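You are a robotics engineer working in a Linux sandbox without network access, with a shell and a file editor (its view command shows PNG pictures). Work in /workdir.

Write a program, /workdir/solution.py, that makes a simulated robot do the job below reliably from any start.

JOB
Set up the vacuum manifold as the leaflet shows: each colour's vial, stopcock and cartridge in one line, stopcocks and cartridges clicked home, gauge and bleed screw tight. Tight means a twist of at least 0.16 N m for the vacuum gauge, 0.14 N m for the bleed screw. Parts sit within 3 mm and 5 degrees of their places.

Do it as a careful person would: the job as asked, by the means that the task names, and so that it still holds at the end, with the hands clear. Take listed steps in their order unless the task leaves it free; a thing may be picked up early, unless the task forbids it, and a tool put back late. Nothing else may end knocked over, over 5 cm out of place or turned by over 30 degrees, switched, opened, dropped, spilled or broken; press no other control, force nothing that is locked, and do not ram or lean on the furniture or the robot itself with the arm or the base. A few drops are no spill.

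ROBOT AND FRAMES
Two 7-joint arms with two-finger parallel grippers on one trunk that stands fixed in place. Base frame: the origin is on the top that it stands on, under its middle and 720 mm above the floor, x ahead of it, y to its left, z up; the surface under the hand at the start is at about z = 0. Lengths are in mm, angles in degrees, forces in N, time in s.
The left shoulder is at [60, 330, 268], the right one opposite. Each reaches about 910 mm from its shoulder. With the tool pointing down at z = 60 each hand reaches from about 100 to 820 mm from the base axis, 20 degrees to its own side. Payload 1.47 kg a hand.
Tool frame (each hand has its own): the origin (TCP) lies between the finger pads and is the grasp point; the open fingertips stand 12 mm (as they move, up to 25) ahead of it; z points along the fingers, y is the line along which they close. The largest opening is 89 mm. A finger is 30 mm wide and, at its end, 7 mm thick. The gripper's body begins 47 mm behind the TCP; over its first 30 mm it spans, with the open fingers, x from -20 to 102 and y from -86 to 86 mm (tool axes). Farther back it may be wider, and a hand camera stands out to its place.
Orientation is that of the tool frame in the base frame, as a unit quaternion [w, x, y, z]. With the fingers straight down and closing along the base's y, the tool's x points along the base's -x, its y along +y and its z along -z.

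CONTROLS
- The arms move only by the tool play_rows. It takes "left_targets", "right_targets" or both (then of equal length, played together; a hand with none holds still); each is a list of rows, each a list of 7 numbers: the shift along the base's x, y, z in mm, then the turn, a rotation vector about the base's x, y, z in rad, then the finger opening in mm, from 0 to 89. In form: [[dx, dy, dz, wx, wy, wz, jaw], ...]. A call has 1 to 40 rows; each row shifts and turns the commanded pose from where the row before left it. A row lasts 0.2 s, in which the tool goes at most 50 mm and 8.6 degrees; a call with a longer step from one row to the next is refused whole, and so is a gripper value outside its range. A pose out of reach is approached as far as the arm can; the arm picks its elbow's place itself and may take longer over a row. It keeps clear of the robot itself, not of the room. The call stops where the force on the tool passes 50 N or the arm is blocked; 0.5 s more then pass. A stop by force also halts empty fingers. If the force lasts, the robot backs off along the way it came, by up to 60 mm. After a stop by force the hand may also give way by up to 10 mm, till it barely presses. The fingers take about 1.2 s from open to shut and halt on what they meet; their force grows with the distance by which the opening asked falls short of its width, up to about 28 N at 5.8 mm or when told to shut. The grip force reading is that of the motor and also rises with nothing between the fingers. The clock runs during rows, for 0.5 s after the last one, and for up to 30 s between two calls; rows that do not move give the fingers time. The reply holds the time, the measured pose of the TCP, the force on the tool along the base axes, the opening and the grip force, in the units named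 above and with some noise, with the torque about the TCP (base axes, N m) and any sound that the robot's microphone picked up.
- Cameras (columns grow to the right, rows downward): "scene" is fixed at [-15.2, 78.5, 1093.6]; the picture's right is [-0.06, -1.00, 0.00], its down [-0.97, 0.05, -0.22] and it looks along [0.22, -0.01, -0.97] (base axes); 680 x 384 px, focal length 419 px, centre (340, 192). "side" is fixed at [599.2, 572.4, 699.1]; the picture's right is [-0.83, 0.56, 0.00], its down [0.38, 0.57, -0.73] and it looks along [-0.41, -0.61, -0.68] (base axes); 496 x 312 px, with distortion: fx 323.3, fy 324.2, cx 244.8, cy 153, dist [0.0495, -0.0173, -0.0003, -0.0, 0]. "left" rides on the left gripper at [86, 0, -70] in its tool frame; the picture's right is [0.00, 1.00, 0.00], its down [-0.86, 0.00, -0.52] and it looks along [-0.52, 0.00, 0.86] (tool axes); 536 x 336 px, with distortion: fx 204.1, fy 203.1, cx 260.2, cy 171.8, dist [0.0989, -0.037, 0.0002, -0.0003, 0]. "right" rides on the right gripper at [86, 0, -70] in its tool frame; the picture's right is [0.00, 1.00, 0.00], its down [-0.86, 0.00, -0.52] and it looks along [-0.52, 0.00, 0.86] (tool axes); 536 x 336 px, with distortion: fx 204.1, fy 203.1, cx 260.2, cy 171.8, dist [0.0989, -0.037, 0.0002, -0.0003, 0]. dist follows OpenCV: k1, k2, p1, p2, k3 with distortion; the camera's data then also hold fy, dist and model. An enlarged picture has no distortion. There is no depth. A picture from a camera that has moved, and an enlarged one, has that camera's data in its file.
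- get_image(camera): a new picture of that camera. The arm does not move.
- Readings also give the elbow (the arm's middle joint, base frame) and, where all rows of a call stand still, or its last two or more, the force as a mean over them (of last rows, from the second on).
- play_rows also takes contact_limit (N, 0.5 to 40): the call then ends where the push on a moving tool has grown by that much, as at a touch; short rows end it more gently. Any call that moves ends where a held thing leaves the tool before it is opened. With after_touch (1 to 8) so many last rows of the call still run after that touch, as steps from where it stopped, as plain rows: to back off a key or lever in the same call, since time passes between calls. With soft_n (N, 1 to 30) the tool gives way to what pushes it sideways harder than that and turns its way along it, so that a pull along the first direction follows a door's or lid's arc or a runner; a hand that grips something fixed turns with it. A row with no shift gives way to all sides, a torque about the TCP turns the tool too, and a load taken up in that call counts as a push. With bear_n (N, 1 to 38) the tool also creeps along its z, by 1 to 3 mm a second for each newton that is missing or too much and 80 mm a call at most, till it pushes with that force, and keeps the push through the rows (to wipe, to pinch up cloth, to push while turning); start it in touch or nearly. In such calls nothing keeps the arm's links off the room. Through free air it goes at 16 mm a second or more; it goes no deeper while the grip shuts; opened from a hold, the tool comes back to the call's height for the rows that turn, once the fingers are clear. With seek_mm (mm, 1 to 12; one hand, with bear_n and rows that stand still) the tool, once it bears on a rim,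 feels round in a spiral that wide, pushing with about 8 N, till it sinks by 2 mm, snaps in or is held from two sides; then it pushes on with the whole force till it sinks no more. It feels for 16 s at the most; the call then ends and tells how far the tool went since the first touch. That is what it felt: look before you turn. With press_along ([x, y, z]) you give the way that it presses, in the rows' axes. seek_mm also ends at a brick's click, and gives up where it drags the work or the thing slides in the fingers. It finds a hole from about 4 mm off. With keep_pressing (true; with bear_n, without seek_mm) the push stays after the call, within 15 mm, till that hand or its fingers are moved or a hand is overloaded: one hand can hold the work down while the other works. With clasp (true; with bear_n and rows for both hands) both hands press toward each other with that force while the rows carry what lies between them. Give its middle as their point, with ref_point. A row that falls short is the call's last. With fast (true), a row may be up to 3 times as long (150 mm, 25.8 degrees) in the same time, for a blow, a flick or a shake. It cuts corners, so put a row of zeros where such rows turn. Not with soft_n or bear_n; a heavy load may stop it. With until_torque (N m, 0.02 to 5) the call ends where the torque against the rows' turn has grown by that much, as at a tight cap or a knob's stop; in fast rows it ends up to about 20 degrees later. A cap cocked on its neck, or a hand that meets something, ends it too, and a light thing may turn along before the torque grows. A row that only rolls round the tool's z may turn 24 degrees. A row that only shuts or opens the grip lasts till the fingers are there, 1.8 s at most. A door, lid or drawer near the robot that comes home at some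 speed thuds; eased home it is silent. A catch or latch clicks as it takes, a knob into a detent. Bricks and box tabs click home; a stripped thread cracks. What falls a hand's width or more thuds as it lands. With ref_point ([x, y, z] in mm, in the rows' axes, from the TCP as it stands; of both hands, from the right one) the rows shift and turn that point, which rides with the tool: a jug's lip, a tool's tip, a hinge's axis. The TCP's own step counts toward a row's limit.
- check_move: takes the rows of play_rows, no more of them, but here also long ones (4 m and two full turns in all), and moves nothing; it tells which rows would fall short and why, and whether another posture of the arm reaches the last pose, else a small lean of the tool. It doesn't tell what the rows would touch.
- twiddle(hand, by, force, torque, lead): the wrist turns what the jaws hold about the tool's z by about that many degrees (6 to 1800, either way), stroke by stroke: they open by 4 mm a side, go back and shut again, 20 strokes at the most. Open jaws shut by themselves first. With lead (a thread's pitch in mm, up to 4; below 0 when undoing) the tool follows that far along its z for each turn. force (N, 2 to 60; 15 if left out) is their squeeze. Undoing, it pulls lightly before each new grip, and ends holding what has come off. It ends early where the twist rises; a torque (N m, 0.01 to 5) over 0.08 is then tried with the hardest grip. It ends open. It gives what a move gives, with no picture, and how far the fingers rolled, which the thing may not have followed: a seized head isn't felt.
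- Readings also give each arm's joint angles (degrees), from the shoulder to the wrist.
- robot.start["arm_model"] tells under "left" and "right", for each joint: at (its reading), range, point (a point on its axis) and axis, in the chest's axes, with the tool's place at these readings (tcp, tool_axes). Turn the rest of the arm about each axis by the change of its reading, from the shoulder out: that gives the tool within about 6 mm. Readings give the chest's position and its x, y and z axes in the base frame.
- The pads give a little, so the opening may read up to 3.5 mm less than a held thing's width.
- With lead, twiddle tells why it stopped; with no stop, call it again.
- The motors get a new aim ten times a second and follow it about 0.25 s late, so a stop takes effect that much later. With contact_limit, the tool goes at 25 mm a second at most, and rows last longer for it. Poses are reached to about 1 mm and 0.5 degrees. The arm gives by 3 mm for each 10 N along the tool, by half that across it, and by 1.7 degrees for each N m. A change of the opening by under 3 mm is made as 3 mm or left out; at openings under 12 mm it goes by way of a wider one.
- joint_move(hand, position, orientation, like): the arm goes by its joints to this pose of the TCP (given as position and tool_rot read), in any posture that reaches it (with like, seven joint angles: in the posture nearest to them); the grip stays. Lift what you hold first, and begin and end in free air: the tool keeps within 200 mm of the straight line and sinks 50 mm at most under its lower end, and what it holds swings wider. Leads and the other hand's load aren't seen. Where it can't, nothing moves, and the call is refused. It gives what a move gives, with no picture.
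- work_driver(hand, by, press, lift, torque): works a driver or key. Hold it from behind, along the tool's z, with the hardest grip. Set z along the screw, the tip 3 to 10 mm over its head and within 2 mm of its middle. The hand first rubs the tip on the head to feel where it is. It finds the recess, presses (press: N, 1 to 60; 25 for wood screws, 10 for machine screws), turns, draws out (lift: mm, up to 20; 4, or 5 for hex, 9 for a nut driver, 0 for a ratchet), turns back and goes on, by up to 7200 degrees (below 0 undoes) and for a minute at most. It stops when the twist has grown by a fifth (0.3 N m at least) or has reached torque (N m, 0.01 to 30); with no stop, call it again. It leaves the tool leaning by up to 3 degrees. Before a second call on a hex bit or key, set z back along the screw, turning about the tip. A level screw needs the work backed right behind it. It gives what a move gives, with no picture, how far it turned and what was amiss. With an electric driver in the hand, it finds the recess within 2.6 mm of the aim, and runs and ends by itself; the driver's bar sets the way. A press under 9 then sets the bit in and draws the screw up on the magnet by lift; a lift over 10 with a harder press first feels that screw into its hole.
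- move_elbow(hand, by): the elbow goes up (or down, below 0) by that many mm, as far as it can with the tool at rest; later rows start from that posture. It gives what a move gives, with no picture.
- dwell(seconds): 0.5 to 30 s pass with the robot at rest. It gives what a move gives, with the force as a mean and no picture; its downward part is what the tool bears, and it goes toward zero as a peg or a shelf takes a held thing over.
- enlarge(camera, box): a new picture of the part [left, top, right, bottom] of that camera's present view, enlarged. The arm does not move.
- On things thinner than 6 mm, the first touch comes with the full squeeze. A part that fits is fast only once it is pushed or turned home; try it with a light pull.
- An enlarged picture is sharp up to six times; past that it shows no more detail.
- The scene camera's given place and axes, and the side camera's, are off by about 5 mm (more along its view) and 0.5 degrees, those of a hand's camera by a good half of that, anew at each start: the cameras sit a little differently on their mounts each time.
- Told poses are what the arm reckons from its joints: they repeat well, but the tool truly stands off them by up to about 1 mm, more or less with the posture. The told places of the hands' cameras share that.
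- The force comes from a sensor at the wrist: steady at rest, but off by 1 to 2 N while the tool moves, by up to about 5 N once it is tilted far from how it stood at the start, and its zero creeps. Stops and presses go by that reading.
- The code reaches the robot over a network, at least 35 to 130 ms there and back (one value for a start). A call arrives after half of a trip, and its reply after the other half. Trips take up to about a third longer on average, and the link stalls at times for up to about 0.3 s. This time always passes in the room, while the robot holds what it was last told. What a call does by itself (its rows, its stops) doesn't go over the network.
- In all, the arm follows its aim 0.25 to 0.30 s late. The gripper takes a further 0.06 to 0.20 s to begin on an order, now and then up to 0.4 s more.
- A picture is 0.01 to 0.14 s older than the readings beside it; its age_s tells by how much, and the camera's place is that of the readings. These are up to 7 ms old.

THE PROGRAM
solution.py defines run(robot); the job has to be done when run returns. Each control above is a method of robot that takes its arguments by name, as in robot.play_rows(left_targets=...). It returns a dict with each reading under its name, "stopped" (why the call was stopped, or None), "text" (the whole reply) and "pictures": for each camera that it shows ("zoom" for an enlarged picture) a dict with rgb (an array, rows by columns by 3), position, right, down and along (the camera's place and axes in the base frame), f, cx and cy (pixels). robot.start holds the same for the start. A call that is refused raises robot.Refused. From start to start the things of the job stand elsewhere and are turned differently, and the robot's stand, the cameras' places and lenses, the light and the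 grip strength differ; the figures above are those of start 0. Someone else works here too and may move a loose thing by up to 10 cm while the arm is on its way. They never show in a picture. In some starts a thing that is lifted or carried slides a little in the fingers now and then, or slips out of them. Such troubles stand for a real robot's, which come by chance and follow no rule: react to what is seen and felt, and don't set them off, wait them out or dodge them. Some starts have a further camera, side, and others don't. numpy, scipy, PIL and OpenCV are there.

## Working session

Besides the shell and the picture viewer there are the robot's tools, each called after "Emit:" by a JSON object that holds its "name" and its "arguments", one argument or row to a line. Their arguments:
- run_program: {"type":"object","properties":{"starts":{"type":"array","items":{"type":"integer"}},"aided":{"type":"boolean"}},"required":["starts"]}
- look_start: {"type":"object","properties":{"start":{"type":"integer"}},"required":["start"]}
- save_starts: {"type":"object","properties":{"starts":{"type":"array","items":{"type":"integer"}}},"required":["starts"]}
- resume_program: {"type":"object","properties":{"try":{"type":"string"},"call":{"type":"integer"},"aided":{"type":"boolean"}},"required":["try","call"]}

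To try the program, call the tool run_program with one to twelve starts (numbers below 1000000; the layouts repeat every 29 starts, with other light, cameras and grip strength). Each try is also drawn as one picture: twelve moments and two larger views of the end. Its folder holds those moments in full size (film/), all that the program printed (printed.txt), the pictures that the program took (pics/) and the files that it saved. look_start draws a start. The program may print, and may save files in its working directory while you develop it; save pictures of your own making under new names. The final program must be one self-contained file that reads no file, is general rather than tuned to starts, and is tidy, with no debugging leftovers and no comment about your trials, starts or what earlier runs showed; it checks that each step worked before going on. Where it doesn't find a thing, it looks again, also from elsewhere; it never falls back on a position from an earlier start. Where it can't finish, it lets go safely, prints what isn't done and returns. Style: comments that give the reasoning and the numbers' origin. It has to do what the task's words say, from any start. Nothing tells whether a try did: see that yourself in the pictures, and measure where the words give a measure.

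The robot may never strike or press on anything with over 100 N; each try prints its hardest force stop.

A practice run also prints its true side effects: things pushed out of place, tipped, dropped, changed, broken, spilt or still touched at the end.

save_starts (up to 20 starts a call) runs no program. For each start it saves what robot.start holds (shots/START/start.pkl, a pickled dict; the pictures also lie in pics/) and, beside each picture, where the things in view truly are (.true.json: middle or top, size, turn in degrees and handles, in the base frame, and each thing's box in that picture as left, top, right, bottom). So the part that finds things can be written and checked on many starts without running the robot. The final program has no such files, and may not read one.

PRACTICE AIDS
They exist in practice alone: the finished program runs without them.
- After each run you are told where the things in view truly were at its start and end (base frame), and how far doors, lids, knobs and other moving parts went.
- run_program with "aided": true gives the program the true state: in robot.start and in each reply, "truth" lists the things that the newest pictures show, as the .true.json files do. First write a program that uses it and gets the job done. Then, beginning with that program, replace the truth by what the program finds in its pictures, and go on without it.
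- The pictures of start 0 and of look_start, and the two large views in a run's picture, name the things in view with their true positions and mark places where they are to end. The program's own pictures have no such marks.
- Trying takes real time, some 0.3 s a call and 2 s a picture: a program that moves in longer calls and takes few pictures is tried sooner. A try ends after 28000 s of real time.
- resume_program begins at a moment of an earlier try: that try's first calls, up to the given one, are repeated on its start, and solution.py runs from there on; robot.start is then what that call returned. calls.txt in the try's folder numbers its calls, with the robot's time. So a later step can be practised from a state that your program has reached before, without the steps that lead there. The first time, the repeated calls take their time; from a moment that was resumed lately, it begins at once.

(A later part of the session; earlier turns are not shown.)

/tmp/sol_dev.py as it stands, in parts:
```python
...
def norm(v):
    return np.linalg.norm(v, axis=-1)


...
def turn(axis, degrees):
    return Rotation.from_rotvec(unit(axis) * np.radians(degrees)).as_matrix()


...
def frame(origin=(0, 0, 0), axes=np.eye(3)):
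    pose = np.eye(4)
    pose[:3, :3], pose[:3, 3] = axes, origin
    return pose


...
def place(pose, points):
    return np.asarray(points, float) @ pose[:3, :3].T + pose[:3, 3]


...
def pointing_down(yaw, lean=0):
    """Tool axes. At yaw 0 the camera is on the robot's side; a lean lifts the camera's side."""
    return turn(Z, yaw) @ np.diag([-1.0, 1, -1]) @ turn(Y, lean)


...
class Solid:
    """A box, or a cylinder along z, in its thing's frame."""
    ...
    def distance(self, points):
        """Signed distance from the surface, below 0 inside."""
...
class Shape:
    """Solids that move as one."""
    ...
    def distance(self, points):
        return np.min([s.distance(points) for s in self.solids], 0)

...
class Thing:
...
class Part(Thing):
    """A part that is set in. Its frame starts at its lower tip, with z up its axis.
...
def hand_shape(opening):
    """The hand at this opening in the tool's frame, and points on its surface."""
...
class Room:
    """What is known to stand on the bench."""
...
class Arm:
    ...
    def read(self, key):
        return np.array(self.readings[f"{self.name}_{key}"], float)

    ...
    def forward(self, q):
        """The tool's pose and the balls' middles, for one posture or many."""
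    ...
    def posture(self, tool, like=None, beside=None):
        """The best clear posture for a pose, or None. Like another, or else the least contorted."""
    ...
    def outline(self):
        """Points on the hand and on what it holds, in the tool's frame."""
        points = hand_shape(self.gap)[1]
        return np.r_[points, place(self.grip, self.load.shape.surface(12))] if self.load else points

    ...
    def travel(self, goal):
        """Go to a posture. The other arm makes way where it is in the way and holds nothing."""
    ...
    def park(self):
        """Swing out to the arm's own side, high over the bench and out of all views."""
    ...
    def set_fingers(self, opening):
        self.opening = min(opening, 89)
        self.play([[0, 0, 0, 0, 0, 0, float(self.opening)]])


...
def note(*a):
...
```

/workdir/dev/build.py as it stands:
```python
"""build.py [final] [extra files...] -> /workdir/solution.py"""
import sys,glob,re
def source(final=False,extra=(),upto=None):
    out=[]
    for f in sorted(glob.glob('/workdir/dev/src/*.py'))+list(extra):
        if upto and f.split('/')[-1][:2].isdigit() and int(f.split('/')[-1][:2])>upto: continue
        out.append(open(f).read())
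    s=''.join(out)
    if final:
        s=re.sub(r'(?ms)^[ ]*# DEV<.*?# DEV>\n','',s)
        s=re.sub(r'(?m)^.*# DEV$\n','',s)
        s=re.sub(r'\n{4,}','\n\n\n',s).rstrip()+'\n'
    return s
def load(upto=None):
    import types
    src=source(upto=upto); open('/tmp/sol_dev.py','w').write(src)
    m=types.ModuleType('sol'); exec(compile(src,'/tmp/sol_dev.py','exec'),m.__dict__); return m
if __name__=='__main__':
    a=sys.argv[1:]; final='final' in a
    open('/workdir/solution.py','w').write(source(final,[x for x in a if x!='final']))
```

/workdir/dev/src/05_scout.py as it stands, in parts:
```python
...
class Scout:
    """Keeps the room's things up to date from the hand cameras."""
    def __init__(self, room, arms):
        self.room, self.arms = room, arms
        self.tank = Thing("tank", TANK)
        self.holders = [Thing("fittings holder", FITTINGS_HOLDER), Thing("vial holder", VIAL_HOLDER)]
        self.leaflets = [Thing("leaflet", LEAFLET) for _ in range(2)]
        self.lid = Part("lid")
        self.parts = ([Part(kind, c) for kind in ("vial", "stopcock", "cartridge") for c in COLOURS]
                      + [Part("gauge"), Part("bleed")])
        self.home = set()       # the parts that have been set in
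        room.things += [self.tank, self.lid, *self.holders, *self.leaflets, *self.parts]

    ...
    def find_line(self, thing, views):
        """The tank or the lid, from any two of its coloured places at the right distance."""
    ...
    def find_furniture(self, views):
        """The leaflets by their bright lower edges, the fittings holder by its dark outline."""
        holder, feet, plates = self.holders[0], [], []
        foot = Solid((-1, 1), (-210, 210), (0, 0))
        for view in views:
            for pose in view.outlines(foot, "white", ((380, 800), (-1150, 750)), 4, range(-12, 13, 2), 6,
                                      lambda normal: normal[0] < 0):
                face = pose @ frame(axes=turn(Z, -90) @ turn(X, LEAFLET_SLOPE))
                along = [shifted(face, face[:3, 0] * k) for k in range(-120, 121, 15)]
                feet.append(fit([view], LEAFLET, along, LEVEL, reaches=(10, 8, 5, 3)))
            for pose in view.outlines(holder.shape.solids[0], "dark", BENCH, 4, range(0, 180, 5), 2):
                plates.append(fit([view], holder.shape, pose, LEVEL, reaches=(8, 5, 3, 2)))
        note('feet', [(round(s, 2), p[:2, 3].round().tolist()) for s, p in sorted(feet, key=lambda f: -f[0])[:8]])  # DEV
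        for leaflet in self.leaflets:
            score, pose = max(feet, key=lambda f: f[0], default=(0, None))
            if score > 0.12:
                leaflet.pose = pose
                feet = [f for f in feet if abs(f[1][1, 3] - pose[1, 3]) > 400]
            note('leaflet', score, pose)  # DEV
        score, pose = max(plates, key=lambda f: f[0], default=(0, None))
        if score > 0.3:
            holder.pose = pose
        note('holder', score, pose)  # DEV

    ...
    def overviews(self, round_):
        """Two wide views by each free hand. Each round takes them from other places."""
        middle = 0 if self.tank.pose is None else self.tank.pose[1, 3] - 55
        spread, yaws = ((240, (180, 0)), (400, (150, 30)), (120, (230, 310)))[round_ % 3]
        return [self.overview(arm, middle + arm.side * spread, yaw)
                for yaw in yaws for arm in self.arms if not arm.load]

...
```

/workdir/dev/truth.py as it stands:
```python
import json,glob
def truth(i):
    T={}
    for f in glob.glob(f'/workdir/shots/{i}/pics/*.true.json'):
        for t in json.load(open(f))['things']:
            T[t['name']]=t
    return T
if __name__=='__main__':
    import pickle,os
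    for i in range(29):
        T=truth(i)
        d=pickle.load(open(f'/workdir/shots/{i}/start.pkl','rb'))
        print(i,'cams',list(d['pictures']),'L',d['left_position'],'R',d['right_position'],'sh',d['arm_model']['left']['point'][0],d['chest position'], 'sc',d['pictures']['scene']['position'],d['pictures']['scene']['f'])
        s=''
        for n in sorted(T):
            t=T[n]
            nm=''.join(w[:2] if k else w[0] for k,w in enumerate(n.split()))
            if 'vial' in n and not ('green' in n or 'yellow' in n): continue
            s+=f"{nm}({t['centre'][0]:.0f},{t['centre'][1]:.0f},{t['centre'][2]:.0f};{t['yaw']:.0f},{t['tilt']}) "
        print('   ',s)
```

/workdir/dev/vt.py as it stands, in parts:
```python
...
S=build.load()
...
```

View /workdir/runs/013_start11/film.png

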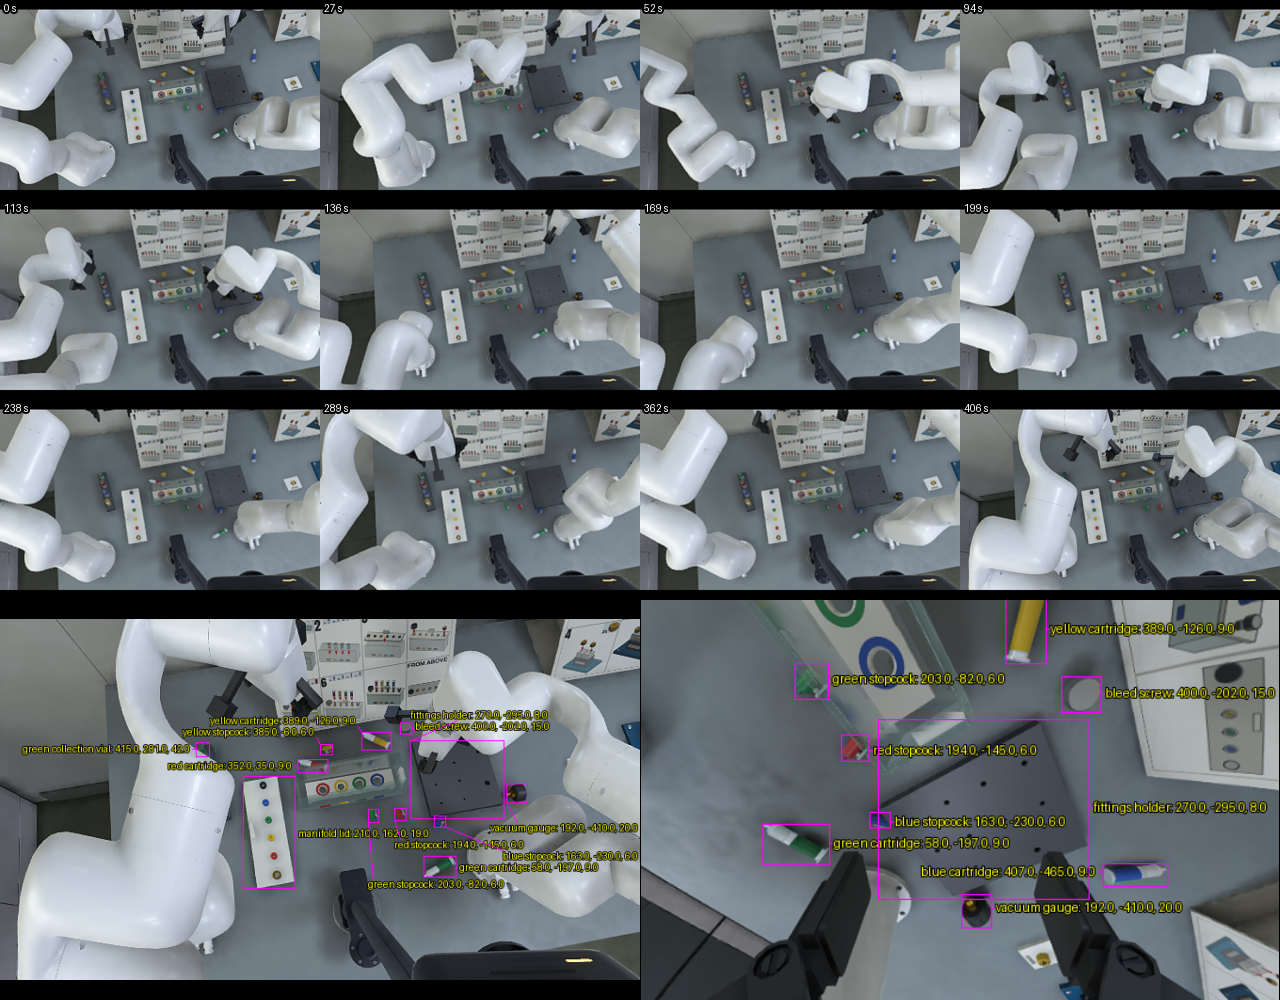

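```bash
cd /workdir && sed -n 1,5p runs/013_start11/calls.txt | cut -c1-300; grep -n -i "refus" runs/013_start11/calls.txt | head -5 | cut -c1-400; grep -n "joint_move" runs/013_start11/calls.txt | awk '{print}' | sed -n 60,66p | cut -c1-300; ls runs/013_start11/pics | wc -l; python - <<'E'
import json,glob
for f in sorted(glob.glob('runs/013_start11/pics/*.json')):
    d=json.load(open(f))
    p=d['position']
    if p[0]>480 and p[1]<-380: print(f,p,d['along'],d['f'])
E
```

```text
1 4.3 s joint_move
2 4.4 s enlarge
3 4.5 s enlarge
4 4.5 s enlarge
5 4.6 s enlarge
118:118 186.7 s joint_move
119:119 188.7 s joint_move
122:122 194.8 s joint_move
129:129 199.3 s joint_move
136:136 204.0 s joint_move
143:143 208.5 s joint_move
150:150 212.7 s joint_move
394
runs/013_start11/pics/000_side.json [590.2, -456.8, 935.9] [-0.3143, 0.3678, -0.8752] 294.5
runs/013_start11/pics/184_zoom.json [491.0, -391.1, 242.4] [0.2577, -0.4469, -0.8566] 489.3
runs/013_start11/pics/249_zoom.json [541.0, -504.4, 240.5] [0.4483, 0.2558, -0.8565] 580.6
runs/013_start11/pics/285_zoom.json [495.5, -578.0, 504.3] [-0.4486, 0.2592, -0.8554] 520.3
runs/013_start11/pics/286_zoom.json [495.4, -578.2, 504.3] [-0.4484, 0.2593, -0.8554] 522.0
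runs/013_start11/pics/287_zoom.json [495.8, -578.5, 504.7] [-0.4482, 0.2595, -0.8554] 506.6
runs/013_start11/pics/288_zoom.json [495.7, -578.8, 504.7] [-0.4482, 0.2599, -0.8553] 506.6
runs/013_start11/pics/289_zoom.json [495.6, -578.9, 504.7] [-0.4481, 0.26, -0.8553] 504.5
runs/013_start11/pics/290_zoom.json [495.6, -579.0, 504.6] [-0.4481, 0.2601, -0.8553] 508.2
```

```bash
cd /workdir && python dev/mont.py view/a.png 3 0.8 runs/013_start11/pics/000_scene.png runs/013_start11/pics/249_zoom.png runs/013_start11/pics/000_right.png shots/5/pics/000_scene.png shots/15/pics/000_scene.png shots/15/pics/000_left.png shots/12/pics/000_scene.png shots/12/pics/000_right.png shots/5/pics/000_left.png; cat dev/mont.py
```

```text
import sys, cv2, numpy as np
def mont(files, out, cols=2, scale=1.0, labels=True):
    ims=[]
    for f in files:
        im=cv2.imread(f) if isinstance(f,str) else f
        if scale!=1: im=cv2.resize(im,None,fx=scale,fy=scale,interpolation=cv2.INTER_CUBIC if scale>1 else cv2.INTER_AREA)
        im=im.copy()
        if labels and isinstance(f,str): cv2.putText(im,'/'.join(f.split('/')[-3:]).replace('pics/','').replace('.png',''),(3,12),0,0.4,(0,255,255),1)
        ims.append(im)
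    h=max(i.shape[0] for i in ims); w=max(i.shape[1] for i in ims)
    rows=(len(ims)+cols-1)//cols
    M=np.zeros((rows*h,cols*w,3),np.uint8)
    for k,i in enumerate(ims):
        M[(k//cols)*h:(k//cols)*h+i.shape[0],(k%cols)*w:(k%cols)*w+i.shape[1]]=i
    cv2.imwrite(out,M)
if __name__=='__main__':
    mont(sys.argv[4:],sys.argv[1],int(sys.argv[2]),float(sys.argv[3]))
```

View /workdir/view/a.png

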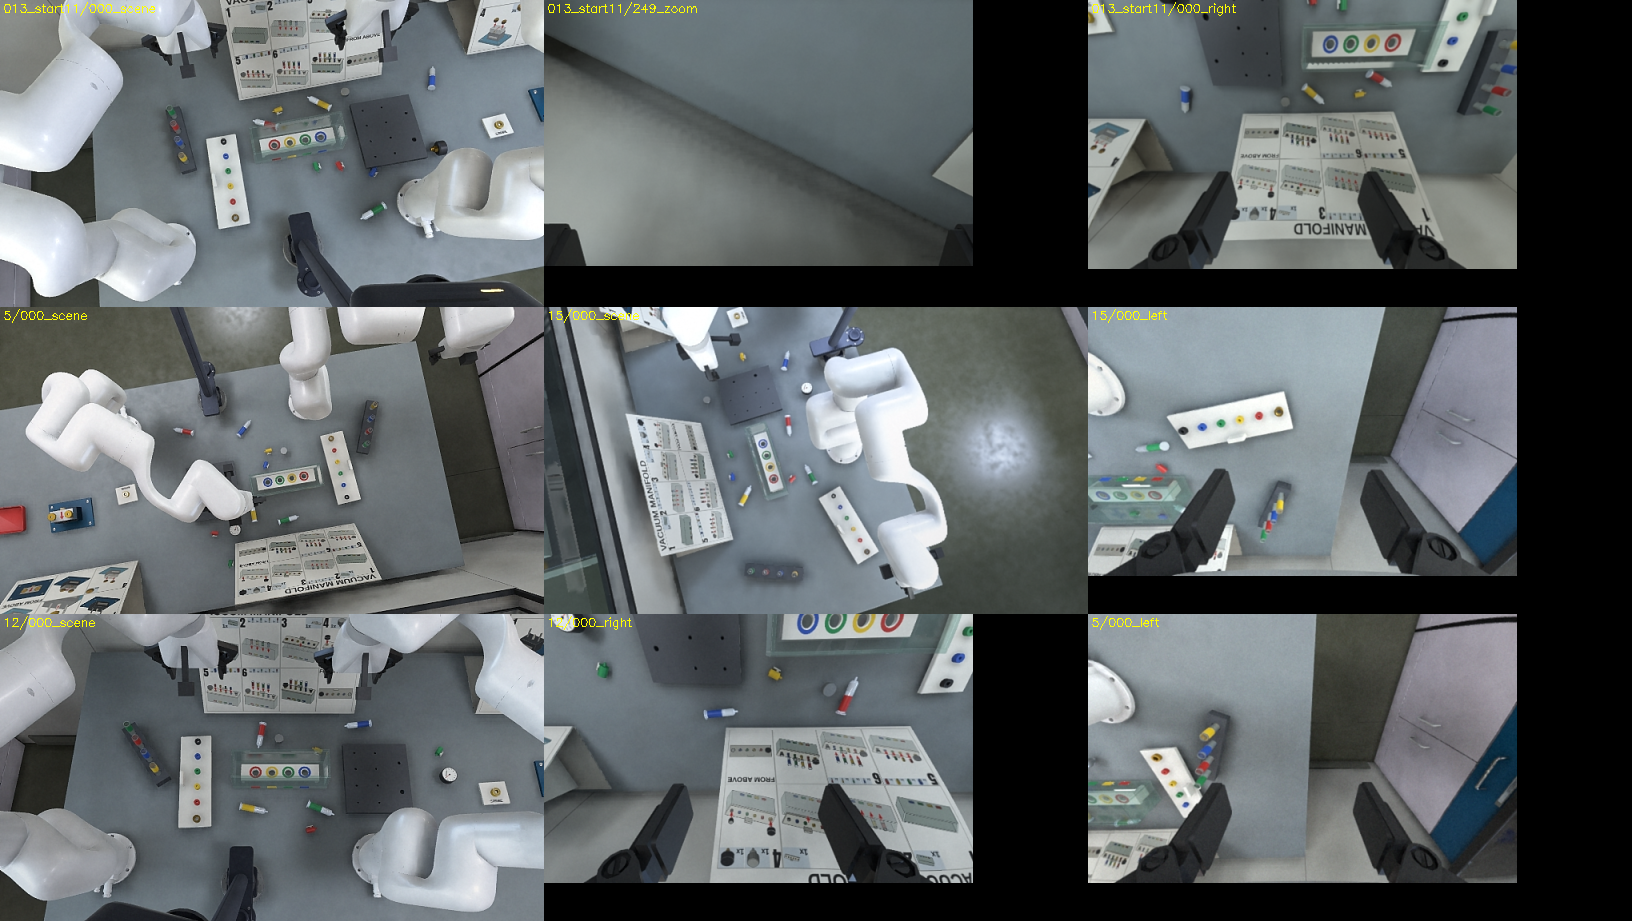

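```bash
cd /workdir
python - <<'E'
import re
p='dev/src/05_scout.py'; s=open(p).read()
s=s.replace('''        self.lid = Part("lid")
''','''        self.wall = Thing("wall", Shape(Solid((0, 300), (-1500, 1500), (0, 1500))))
        self.lid = Part("lid")
''')
s=s.replace("room.things += [self.tank, self.lid, *self.holders","room.things += [self.wall, self.tank, self.lid, *self.holders")
s=s.replace('''        score, pose = max(plates, key''','''        # The leaflets are tents, 193 mm deep, that stand against the wall.
        self.wall.pose = frame(X * (min([t.pose[0, 3] for t in self.leaflets if t.pose is not None] + [510]) + 180))
        score, pose = max(plates, key''')
open(p,'w').write(s)
E
cat > dev/d2.py <<'E'
def run(robot):
    import time, pickle
    room, readings = Room(), dict(robot.start)
    arms = [Arm(robot, n, room, readings) for n in ("left", "right")]
    arms[0].other, arms[1].other = arms[1], arms[0]
    sc = Scout(room, arms)
    views = sc.overviews(0)
    sc.tank.pose = sc.find_line(sc.tank, views); sc.find_furniture(views); sc.lid.pose = sc.find_line(sc.lid, views)
    DATA = []
    old = Arm.call
    def call(self, control, **a):
        rec = dict(arm=self.name, q0=self.joints, other=self.other.joints, gap=self.gap)
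        try:
            r = old(self, control, **a)
        except Setback as e:
            if control == 'joint_move': DATA.append(dict(rec, goal=np.radians(a['like']) * self.signs, q1=None, text=str(e)))
            raise
        if control == 'joint_move': DATA.append(dict(rec, goal=np.radians(a['like']) * self.signs, q1=self.joints, text=r['stopped'], t=r['time']))
        return r
    Arm.call = call
    rng = np.random.default_rng(int(abs(robot.start['left_position'][0] * 1000 + robot.start['pictures']['left']['f'] * 100)))
    n = 0
    for block in range(4):
        arm = arms[block % 2]
        arm.other.park(); arm.set_fingers(40 if block < 2 else 89)
        k = 0
        while k < 45:
            p = np.array([rng.uniform(0, 480), arm.side * rng.uniform(-300, 620), rng.uniform(90, 240)])
            axes = turn(Z, rng.uniform(0, 360)) @ turn(X, rng.choice([0, 0, 20, 35, 50])) @ pointing_down(rng.uniform(0, 360))
            tool = frame(p, axes)
            if room.distance(place(tool, arm.outline())).min() < 15 or place(tool, arm.outline())[:, 2].min() < 60: continue
            q = arm.posture(tool)
            if q is None: continue
            k += 1
            try:
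                arm.travel(q)
            except Setback as e:
                note('SETBACK', e)
                if 'stopped' in str(e):
                    pickle.dump(DATA, open('out.pkl', 'wb')); print('stopped'); return
        pickle.dump(DATA, open('out.pkl', 'wb'))
E
python dev/build.py dev/d2.py
```

```text
(no output)
```

Emit:
{"name": "run_program", "arguments": {
  "starts": [0,5,12,15]
}}

```text
start 0: the program ran to its end; ended at 874 s after 350 calls; force stops 0; side effects: none; picture: runs/014_start0/film.png
truly, at the start (base frame, mm): manifold lid middle [131.0, 59.0, 19.0], turned 93.0 degrees; red collection vial middle [347.0, 313.0, 42.0], turned -76.0 degrees; yellow collection vial middle [258.0, 290.0, 42.0], turned -76.0 degrees; green collection vial middle [392.0, 324.0, 42.0], turned -76.0 degrees; blue collection vial middle [303.0, 301.0, 42.0], turned -76.0 degrees; vacuum gauge middle [345.0, -359.0, 19.0], turned -73.0 degrees; bleed screw middle [39.0, -175.0, 15.0], turned -120.0 degrees; red stopcock middle [437.0, 77.0, 6.0], turned -179.0 degrees; yellow stopcock middle [366.0, -88.0, 5.0], turned -163.0 degrees; green stopcock middle [391.0, -331.0, 6.0], turned 29.0 degrees; blue stopcock middle [45.0, -93.0, 6.0], turned 142.0 degrees; red cartridge middle [392.0, 191.0, 9.0], turned 47.0 degrees; yellow cartridge middle [383.0, 8.0, 9.0], turned -164.0 degrees; green cartridge middle [415.0, -79.0, 9.0], turned -135.0 degrees; blue cartridge middle [106.0, -154.0, 9.0], turned 15.0 degrees; leaflet middle [559.0, 60.0, 133.0], turned -90.0 degrees
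truly, at the end (base frame, mm): manifold lid middle [131.0, 59.0, 19.0], turned 93.0 degrees; red collection vial middle [347.0, 313.0, 42.0], turned -76.0 degrees; yellow collection vial middle [258.0, 290.0, 42.0], turned -76.0 degrees; green collection vial middle [392.0, 324.0, 42.0], turned -76.0 degrees; blue collection vial middle [303.0, 301.0, 42.0], turned -76.0 degrees; vacuum gauge middle [345.0, -359.0, 19.0], turned -73.0 degrees; bleed screw middle [39.0, -175.0, 15.0], turned -120.0 degrees; red stopcock middle [437.0, 77.0, 6.0], turned -179.0 degrees; yellow stopcock middle [366.0, -88.0, 5.0], turned -163.0 degrees; green stopcock middle [391.0, -331.0, 6.0], turned 29.0 degrees; blue stopcock middle [45.0, -93.0, 6.0], turned 142.0 degrees; red cartridge middle [392.0, 191.0, 9.0], turned 47.0 degrees; yellow cartridge middle [383.0, 8.0, 9.0], turned -164.0 degrees; green cartridge middle [415.0, -79.0, 9.0], turned -135.0 degrees; blue cartridge middle [106.0, -154.0, 9.0], turned 15.0 degrees; pump head middle [270.0, -700.0, 62.0], turned -90.0 degrees

start 5: the program ran to its end; ended at 844 s after 333 calls; force stops 0; side effects: none; picture: runs/014_start5/film.png
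truly, at the start (base frame, mm): manifold lid middle [313.0, 407.0, 19.0], turned 4.0 degrees; red collection vial middle [210.0, 520.0, 42.0], turned -112.0 degrees; yellow collection vial middle [124.0, 554.0, 42.0], turned -112.0 degrees; green collection vial middle [252.0, 502.0, 42.0], turned -112.0 degrees; blue collection vial middle [167.0, 537.0, 42.0], turned -112.0 degrees; vacuum gauge middle [465.0, 10.0, 19.0], turned -167.0 degrees; bleed screw middle [223.0, 220.0, 15.0], turned -111.0 degrees; red stopcock middle [467.0, -68.0, 6.0], turned 169.0 degrees; yellow stopcock middle [214.0, 166.0, 6.0], turned -174.0 degrees; green stopcock middle [579.0, -26.0, 5.0], turned -108.0 degrees; blue stopcock middle [262.0, 150.0, 5.0], turned -117.0 degrees; red cartridge middle [90.0, -120.0, 9.0], turned -112.0 degrees; yellow cartridge middle [413.0, 80.0, 9.0], turned 180.0 degrees; green cartridge middle [461.0, 197.0, 9.0], turned 96.0 degrees; blue cartridge middle [116.0, 97.0, 9.0], turned 133.0 degrees; fittings holder middle [320.0, -45.0, 8.0], turned -90.0 degrees
truly, at the end (base frame, mm): manifold lid middle [313.0, 407.0, 19.0], turned 4.0 degrees; red collection vial middle [210.0, 520.0, 42.0], turned -112.0 degrees; yellow collection vial middle [124.0, 554.0, 42.0], turned -112.0 degrees; green collection vial middle [252.0, 502.0, 42.0], turned -112.0 degrees; blue collection vial middle [167.0, 537.0, 42.0], turned -112.0 degrees; vacuum gauge middle [465.0, 10.0, 19.0], turned -167.0 degrees; bleed screw middle [223.0, 220.0, 15.0], turned -111.0 degrees; red stopcock middle [467.0, -68.0, 6.0], turned 169.0 degrees; yellow stopcock middle [214.0, 166.0, 6.0], turned -174.0 degrees; green stopcock middle [579.0, -26.0, 5.0],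 turned -108.0 degrees; blue stopcock middle [262.0, 150.0, 5.0], turned -117.0 degrees; red cartridge middle [90.0, -120.0, 9.0], turned -112.0 degrees; yellow cartridge middle [413.0, 80.0, 9.0], turned 180.0 degrees; green cartridge middle [461.0, 197.0, 9.0], turned 96.0 degrees; blue cartridge middle [116.0, 97.0, 9.0], turned 133.0 degrees; fittings holder middle [320.0, -45.0, 8.0], turned -90.0 degrees

start 12: the program ran to its end; ended at 796 s after 330 calls; force stops 0; side effects: none; picture: runs/014_start12/film.png
truly, at the start (base frame, mm): manifold lid middle [263.0, 131.0, 19.0], turned 3.0 degrees; red collection vial middle [355.0, 280.0, 42.0], turned -55.0 degrees; yellow collection vial middle [279.0, 228.0, 42.0], turned -55.0 degrees; green collection vial middle [393.0, 306.0, 42.0], turned -55.0 degrees; blue collection vial middle [317.0, 254.0, 42.0], turned -55.0 degrees; vacuum gauge middle [270.0, -527.0, 19.0], turned 167.0 degrees; bleed screw middle [375.0, -88.0, 15.0], turned -137.0 degrees; red stopcock middle [135.0, -169.0, 5.0], turned -165.0 degrees; yellow stopcock middle [348.0, -190.0, 6.0], turned -24.0 degrees; green stopcock middle [344.0, -522.0, 6.0], turned 54.0 degrees; blue stopcock middle [92.0, -411.0, 5.0], turned -57.0 degrees; red cartridge middle [392.0, -39.0, 9.0], turned 171.0 degrees; yellow cartridge middle [186.0, -23.0, 9.0], turned -101.0 degrees; green cartridge middle [185.0, -195.0, 9.0], turned -113.0 degrees; blue cartridge middle [426.0, -306.0, 9.0], turned 96.0 degrees; leaflet middle [559.0, -90.0, 133.0], turned -90.0 degrees
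truly, at the end (base frame, mm): manifold lid middle [263.0, 131.0, 19.0], turned 3.0 degrees; red collection vial middle [355.0, 280.0, 42.0], turned -55.0 degrees; yellow collection vial middle [279.0, 228.0, 42.0], turned -55.0 degrees; green collection vial middle [393.0, 306.0, 42.0], turned -55.0 degrees; blue collection vial middle [317.0, 254.0, 42.0], turned -55.0 degrees; vacuum gauge middle [270.0, -527.0, 19.0], turned 167.0 degrees; bleed screw middle [375.0, -88.0, 15.0], turned -137.0 degrees; red stopcock middle [135.0, -169.0, 5.0], turned -165.0 degrees; yellow stopcock middle [348.0, -190.0, 6.0], turned -24.0 degrees; green stopcock middle [344.0, -522.0, 6.0], turned 54.0 degrees; blue stopcock middle [92.0, -411.0, 5.0], turned -57.0 degrees; red cartridge middle [392.0, -39.0, 9.0], turned 171.0 degrees; yellow cartridge middle [186.0, -23.0, 9.0], turned -101.0 degrees; green cartridge middle [185.0, -195.0, 9.0], turned -113.0 degrees; blue cartridge middle [426.0, -306.0, 9.0], turned 96.0 degrees; manifold tank middle [280.0, -90.0, 46.0], turned -90.0 degrees

start 15: the program ran to its end; ended at 812 s after 321 calls; force stops 0; side effects: none; picture: runs/014_start15/film.png
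truly, at the start (base frame, mm): manifold lid middle [133.0, 591.0, 19.0], turned -77.0 degrees; red collection vial middle [433.0, 652.0, 42.0], turned -112.0 degrees; yellow collection vial middle [348.0, 687.0, 42.0], turned -112.0 degrees; green collection vial middle [475.0, 635.0, 42.0], turned -112.0 degrees; blue collection vial middle [390.0, 670.0, 42.0], turned -112.0 degrees; vacuum gauge middle [122.0, 101.0, 19.0], turned 52.0 degrees; bleed screw middle [466.0, 33.0, 15.0], turned -45.0 degrees; red stopcock middle [265.0, 383.0, 6.0], turned 119.0 degrees; yellow stopcock middle [304.0, -91.0, 5.0], turned 0.0 degrees; green stopcock middle [445.0, 237.0, 6.0], turned -169.0 degrees; blue stopcock middle [460.0, 315.0, 6.0], turned 171.0 degrees; red cartridge middle [222.0, 205.0, 9.0], turned 79.0 degrees; yellow cartridge middle [432.0, 392.0, 9.0], turned -133.0 degrees; green cartridge middle [202.0, 389.0, 9.0], turned -80.0 degrees; blue cartridge middle [159.0, -33.0, 9.0], turned -119.0 degrees; fittings holder middle [320.0, 55.0, 8.0], turned -90.0 degrees
truly, at the end (base frame, mm): manifold lid middle [133.0, 591.0, 19.0], turned -77.0 degrees; red collection vial middle [433.0, 652.0, 42.0], turned -112.0 degrees; yellow collection vial middle [348.0, 687.0, 42.0], turned -112.0 degrees; green collection vial middle [475.0, 635.0, 42.0], turned -112.0 degrees; blue collection vial middle [390.0, 670.0, 42.0], turned -112.0 degrees; vacuum gauge middle [122.0, 101.0, 19.0], turned 52.0 degrees; bleed screw middle [466.0, 33.0, 15.0], turned -45.0 degrees; red stopcock middle [265.0, 383.0, 6.0], turned 119.0 degrees; yellow stopcock middle [304.0, -91.0, 5.0], turned 0.0 degrees; green stopcock middle [445.0, 237.0, 6.0], turned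 -169.0 degrees; blue stopcock middle [460.0, 315.0, 6.0], turned 171.0 degrees; red cartridge middle [222.0, 205.0, 9.0], turned 79.0 degrees; yellow cartridge middle [432.0, 392.0, 9.0], turned -133.0 degrees; green cartridge middle [202.0, 389.0, 9.0], turned -80.0 degrees; blue cartridge middle [159.0, -33.0, 9.0], turned -119.0 degrees; pump head middle [320.0, -450.0, 62.0], turned -90.0 degrees
```

```bash
cd /workdir && cat > /tmp/t5.py <<'E'
import sys,pickle,glob; sys.path.insert(0,'/workdir/dev')
from vt import *
np.set_printoptions(precision=0,suppress=True,linewidth=200)
class R: start=pickle.load(open('/workdir/shots/0/start.pkl','rb'))
room=S.Room(); rd=dict(R.start)
A={n:S.Arm(R,n,room,rd) for n in('left','right')}; A['left'].other=A['right']; A['right'].other=A['left']
D=[]
for f in sorted(glob.glob('/workdir/runs/014_start*/out.pkl')): D+=pickle.load(open(f,'rb'))
print(len(D), sum(d['q1'] is None for d in D), set(d['text'] for d in D))
def feats(a,q,gap):
    tool,balls=a.forward(q); pts=S.hand_shape(gap)[1]
    P=np.einsum('nij,pj->npi',tool[:,:3,:3],pts)+tool[:,None,:3,3]
    tr=lambda p:np.min([t.distance(p) for t in room.things[:2]],0)
    own=a.base.distance; ob=a.other.base.distance
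    seg=balls[:,:4]; 
    return dict(h_trunk=tr(P).min(),h_base=own(P).min(),h_obase=ob(P).min(),l_trunk=(tr(balls)-a.RADII).min(),l_base=(own(balls[:,6:])-a.RADII[6:]).min(),l_obase=(ob(balls)-a.RADII).min(),
      h_upper=(S.norm(P[:,:,None]-balls[:,None,:4])-a.RADII[:4]).min(),h_fore=(S.norm(P[:,:,None]-balls[:,None,4:8])-a.RADII[4:8]).min(),
      l_upper=(S.norm(balls[:,7:,None]-balls[:,None,:3])-a.RADII[7:,None]-a.RADII[:3]).min())
rows=[]
for d in D:
    a=A[d['arm']]; way=np.linspace(d['q0'],d['goal'],25)
    f=feats(a,way,d['gap']); g=feats(a,way[-1:],d['gap'])
    tips=a.forward(way)[0][:,:3,3]; line=np.linspace(tips[0],tips[-1],25)
    d['f']=f; d['g']=g; d['dev']=S.norm(tips-line).max(); d['sink']=tips[[0,-1],2].min()-tips[:,2].min()
    d['de']=None if d['q1'] is None else S.norm(a.forward(d['q1'])[1]-a.forward(d['goal'])[1]).max()
    d['dq']=None if d['q1'] is None else np.degrees(np.abs(d['q1']-d['goal']).max())
if __name__=='__main__':
  print(list(f))
  ok=[d for d in D if d['q1'] is not None and d['dq']<15]
  print('ok path min',np.min([list(d['f'].values()) for d in ok],0),np.percentile([list(d['f'].values()) for d in ok],2,axis=0), max(d['dev'] for d in ok),max(d['sink'] for d in ok))
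  for d in D:
    if d['q1'] is None or d['dq']>15:
        print(d['arm'][0],'REF' if d['q1'] is None else 'dq%3.0f de%3.0f'%(d['dq'],d['de']),np.array(list(d['f'].values())),'dev %.0f sink %.0f'%(d['dev'],d['sink']),np.degrees(d['q0']),np.degrees(d['goal']), '' if d['q1'] is None else np.degrees(d['q1']))
E
python /tmp/t5.py | cut -c1-230 | head -90; grep -c "no clear" runs/014_start*/log.txt
```

```text
1200 32 {None, 'joint_move was refused: it found no way there; nothing moved'}
['h_trunk', 'h_base', 'h_obase', 'l_trunk', 'l_base', 'l_obase', 'h_upper', 'h_fore', 'l_upper']
ok path min [14. 16. 17.  0. 16. 46. 10. 16. 10.] [23. 23. 53. 31. 20. 99. 15. 65. 32.] 151.5241445643128 32.51345110818707
r dq 34 de195 [304. 162. 486. 242. 259. 526.  94.  11. 217.] dev 74 sink 0 [  40.  -43.   -8.  118.   -6.  105. -148.] [  62.  -93.  -25.  107.  -64.  152. -132.] [  28.  -71.  -44.  112.  -50.  121. -155.]
r dq 19 de  4 [ 81. 137. 237. 205. 160. 221. 129.  64. 166.] dev 42 sink 1 [ 19. -14.   5. 143.   2.  51. 154.] [  82.   -2.  -17.  124.    6.  108. -116.] [  63.   -2.    2.  124.    6.  108. -117.]
r REF [ 67. 235.  24.  61. 148.  73. 225. 115. 154.] dev 38 sink 0 [ 40. -14.   6. 147.   2.  47.  51.] [ 91.  10.  -0. 123.   0.  47. -46.] 
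r REF [120. 341.  40. 152. 272.  61. 302. 100. 234.] dev 4 sink 0 [ 80.  10.  -2. 106.  -5.  84. -18.] [ 78.  28.  -1.  90.  -5.  82. -18.] 
r dq166 de389 [223.  90. 538. 242. 197. 526. 103.  10. 192.] dev 99 sink 0 [109. -73.  16. 134.  35. 112.  98.] [149. -93.  25. 107.  63. 152. 118.] [  47.   37. -141.  117.   23.   93.  171.]
l dq 24 de  1 [ 31. 273.  66.  70. 141. 123. 263. 117. 148.] dev 88 sink 3 [-48.  -4.  -8. 149.  68. -26. -29.] [-43.  -1. -47. 128.  16.  67.   0.] [-66.  -0. -23. 128.  16.  66.  -0.]
l REF [122. 384.  30. 191. 306. 110. 300.  91. 249.] dev 11 sink 8 [-46.  39. -22.  78.  -6.  61. 149.] [-62.  27.  -8.  93. -25.  81. -50.] 
l REF [124. 375.  43. 148. 279.  38. 317. 100. 235.] dev 39 sink 18 [-46.  39. -22.  78.  -6.  61. 149.] [-83.  22.   3. 105.  31.  73.  22.] 
l REF [250. 469.  34. 109. 339.  95. 273.  96. 263.] dev 27 sink 7 [-46.  39. -22.  78.  -6.  61. 149.] [ -89.   39.   24.   67.  -16.   77. -162.] 
l REF [ 40.  28.  55. 138. 102.  56.  19.  75. 104.] dev 65 sink 0 [-63. -68. -10. 161.  -9.  87. -72.] [-78.  18.  -6.  97. -10.  98.  66.] 
l dq 55 de241 [ 54. 205. 295.  38. 101. 371. 219. 121. 115.] dev 114 sink 0 [ 44. -63. -37. 158.  57.   2.  -4.] [-47. -88. -36. 149.  -9.  45. -32.] [-88. -65. -22. 146.  46.  60. -75.]
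r dq 17 de  3 [262. 302. 343. 242. 229. 409. 292. 101. 211.] dev 5 sink 0 [ 37.  -5.   2. 122.   0.  63. -61.] [ 16.   2.  23. 117.  19.  70.  96.] [ 33.   2.   5. 117.  20.  70.  95.]
r REF [167. 259.  34. 163. 190.  45. 249. 109. 191.] dev 87 sink 0 [ 21.  -9.  -4. 134.  -0.  55.  77.] [ 73.  27.   6.  97.  -3.  57. 126.] 
r REF [118. 367.  47. 155. 331.  68. 242.  76. 259.] dev 26 sink 9 [ 42.  38.  16.  83.  40.  77. -76.] [ 73.  33.   2.  80.   9. 100.  86.] 
r REF [ 31.  65. 104. 127.  18. 227.  55. 102.  33.] dev 37 sink 0 [ 37. -18.  29. 130.  41.  76. -33.] [ 31. -72.  42. 176.  42.  75.  10.] 
r dq 34 de195 [304. 162. 486. 242. 259. 526.  94.  11. 218.] dev 74 sink 0 [  40.  -43.   -8.  118.   -6.  105. -147.] [  62.  -94.  -25.  107.  -64.  152. -132.] [  28.  -71.  -44.  112.  -49.  120. -155.]
l dq 22 de  3 [420. 126. 654. 242. 196. 526. 116.  80. 194.] dev 41 sink 3 [  4.   2.  -5. 126.  15.  82.  10.] [ 81.   1. -27. 132.  10.  96. 152.] [ 59.   1.  -5. 132.  10.  96. 152.]
r REF [156. 285. 116. 152. 202.  74. 275. 106. 197.] dev 72 sink 0 [  9.  -8.  -9. 130.  -2.  58. -92.] [ 84.  14.  -6. 115. -38.  63. 132.] 
r REF [196. 250. 135. 118. 187.  60. 242.  80. 188.] dev 43 sink 0 [ 20. -18.   0. 136.   0.  62.  46.] [ 81.  44.  -8.  79. -26.  97. 100.] 
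r REF [ 64. 313.  44. 157. 275.  57. 278. 104. 235.] dev 12 sink 0 [  75.   30.   -7.   92.   -6.   53. -118.] [  69.   17.   14.  105.    5.   77. -154.] 
l REF [188.  55. 143. 160.  73.  84.  45.  97.  83.] dev 143 sink 0 [ 16. -56.   4. 165.   4.  71. 140.] [-82.  13.   5. 112.  49.  77. -26.] 
r REF [218. 119.  40. 143. 131.  43. 109. 105. 135.] dev 94 sink 0 [ 30. -42.   4. 152.   3.  70.  98.] [ 83.  27.  -7.  96. -16.  44. 146.] 
r REF [204. 383.  53. 181. 211. 168. 374. 125. 202.] dev 46 sink 6 [  3.  49.  59. 111.  -9.   5. -34.] [ 43.  -0.  28. 127.   2.  18. -92.] 
r dq 34 de194 [304. 163. 486. 242. 259. 526.  94.  11. 218.] dev 74 sink 0 [  41.  -43.   -8.  118.   -6.  105. -147.] [  62.  -93.  -25.  107.  -64.  152. -132.] [  28.  -71.  -44.  112.  -50.  121. -155.]
l REF [329.  50. 606.  17.  22. 231.  47.  84.  32.] dev 4 sink 0 [ 81. -84. -42. 170. -42.  92. 140.] [ 80. -88. -59. 176. -59.  90. 142.] 
l REF [ 28. 311.  28.   8. 188.  81. 301. 110. 190.] dev 12 sink 0 [ -86.   -2.  -13.  135.   17.   30. -150.] [ -99.    9.    4.  106.   -1.   66. -148.] 
r REF [435.  72. 728. 154.  17. 415.  81. 118.  20.] dev 62 sink 0 [-53. -29.  22. 160. -86.  21.  50.] [-133.  -49.   33.  176. -116.  -23.   80.] 
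l dq 27 de  3 [259. 300. 351. 242. 221. 302. 290. 109. 208.] dev 15 sink 0 [-50.  15.   1. 119.  42.  57. 114.] [ -78.   -1.   53.  124.    1.   57. -136.] [ -51.   -1.   27.  124.    1.   57. -136.]
l REF [ 65. 216.  83. 162. 217.  67. 212.  68. 205.] dev 79 sink 0 [ -4.  -5.  -6. 126.  -0.  87. -26.] [ -75.   26.   -0.   93.  -16.  108. -102.] 
l REF [274.  27. 555. 113.  45. 296.  17.  65.  49.] dev 59 sink 0 [ 69. -34. -32. 147.  71. -15. -68.] [ 98. -67. -49. 164. 135. -78. -52.] 
r REF [148. 382.  58. 214. 285. 100. 299. 113. 239.] dev 1 sink 0 [  50.   23.   26.  102.  -11.   58. -161.] [  48.   19.   29.   97.  -10.   66. -162.] 
r REF [148. 382.  58. 214. 285. 100. 299. 113. 239.] dev 1 sink 0 [  50.   23.   26.  102.  -11.   58. -161.] [  48.   19.   29.   97.  -10.   66. -162.] 
r REF [143. 364.  82. 148. 263.  44. 294. 102. 227.] dev 39 sink 0 [ 48.   6.  -5. 105. -36.  76. 148.] [ 81.  21.  -2. 111. -44.  55. 150.] 
r dq 34 de195 [303. 162. 486. 242. 259. 526.  94.  11. 217.] dev 73 sink 0 [  40.  -44.   -8.  118.   -6.  105. -147.] [  62.  -93.  -25.  107.  -64.  152. -132.] [  28.  -71.  -44.  112.  -49.  121. -155.]
l REF [ 20. 290.  63.   6. 273.  64. 252.  81. 233.] dev 1 sink 0 [ -99.   20.   -6.  107.   30.   96. -140.] [-100.   30.   -3.  103.   30.   90. -142.] 
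l REF [ 61.  38. 332. 121.  24. 359.  40.  69.  34.] dev 38 sink 0 [-10. -58. -32. 158. -46.  91. -77.] [ -27. -106.  -62.  176.  -63.  108.  -82.] 
l REF [ 72. 308.  41.  54. 231.  62. 293.  88. 211.] dev 22 sink 0 [-88. -10.  -3. 106.  -1.  84. -56.] [-93.  14.   2. 122.  -1.  44. -56.] 
l dq 16 de  4 [154.  24. 353. 145. 118. 344.  16.  86. 127.] dev 61 sink 0 [ -24.  -58.  -36.  155.  -13.   88. -153.] [-48.   2.  34. 137.  54.  66. 154.] [-33.   2.  19. 137.  54.  67. 154.]
r REF [174. 361.  28. 164. 258.  44. 329. 107. 227.] dev 94 sink 0 [ 33.  10. -25. 112.   8.  61. 122.] [74. 25.  5. 99. -2. 57. 78.] 
l REF [201. 373.  35. 178. 205. 151. 357. 121. 197.] dev 32 sink 0 [-46.  10.  -6. 122.  20.  45. -31.] [-60.  10.  -9. 130.  16. -11.  50.] 
l REF [125. 302.  44. 167. 254. 117. 292.  94. 225.] dev 11 sink 0 [-70.   6.  -8. 113.  11.  78. -68.] [-65.  19.  -4. 102. -18.  69.  44.] 
l REF [153. 331.  75. 165. 206. 170. 321. 117. 199.] dev 66 sink 0 [-18.   4.  -4. 120.  10.  48. 140.] [-95.  -5.  19. 129.   4.  21. 112.] 
l dq 16 de  2 [269. 152. 422. 242. 161. 453. 155.  94. 167.] dev 48 sink 1 [  9. -13.  20. 143.  -6.  83.  12.] [-41.  -1.   9. 127.  14.  70. 120.] [-25.  -1.  -6. 127.  13.  70. 120.]
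l REF [236. 328. 139. 138. 240.  65. 286.  81. 217.] dev 58 sink 0 [-20.   7.   5. 118.  21.  71. -54.] [-79.  35.   5.  85.  37.  92. -50.] 
l REF [225. 143.  49. 115. 126.  50. 134. 103. 135.] dev 95 sink 0 [-28. -31.  -0. 153.  -0.  59. 142.] [-87.  35.  11.  75.  31.  67. 114.] 
r dq 15 de  4 [265. 233. 285. 242. 154. 347. 230. 115. 159.] dev 121 sink 10 [-15. -10.  -4. 142.  24.  54.  34.] [ 52.   2.  -7. 145. -11. -18. -37.] [ 38.   2.   8. 145.  -8. -18. -40.]
runs/014_start0/log.txt:2
runs/014_start12/log.txt:4
runs/014_start15/log.txt:0
runs/014_start5/log.txt:2
```

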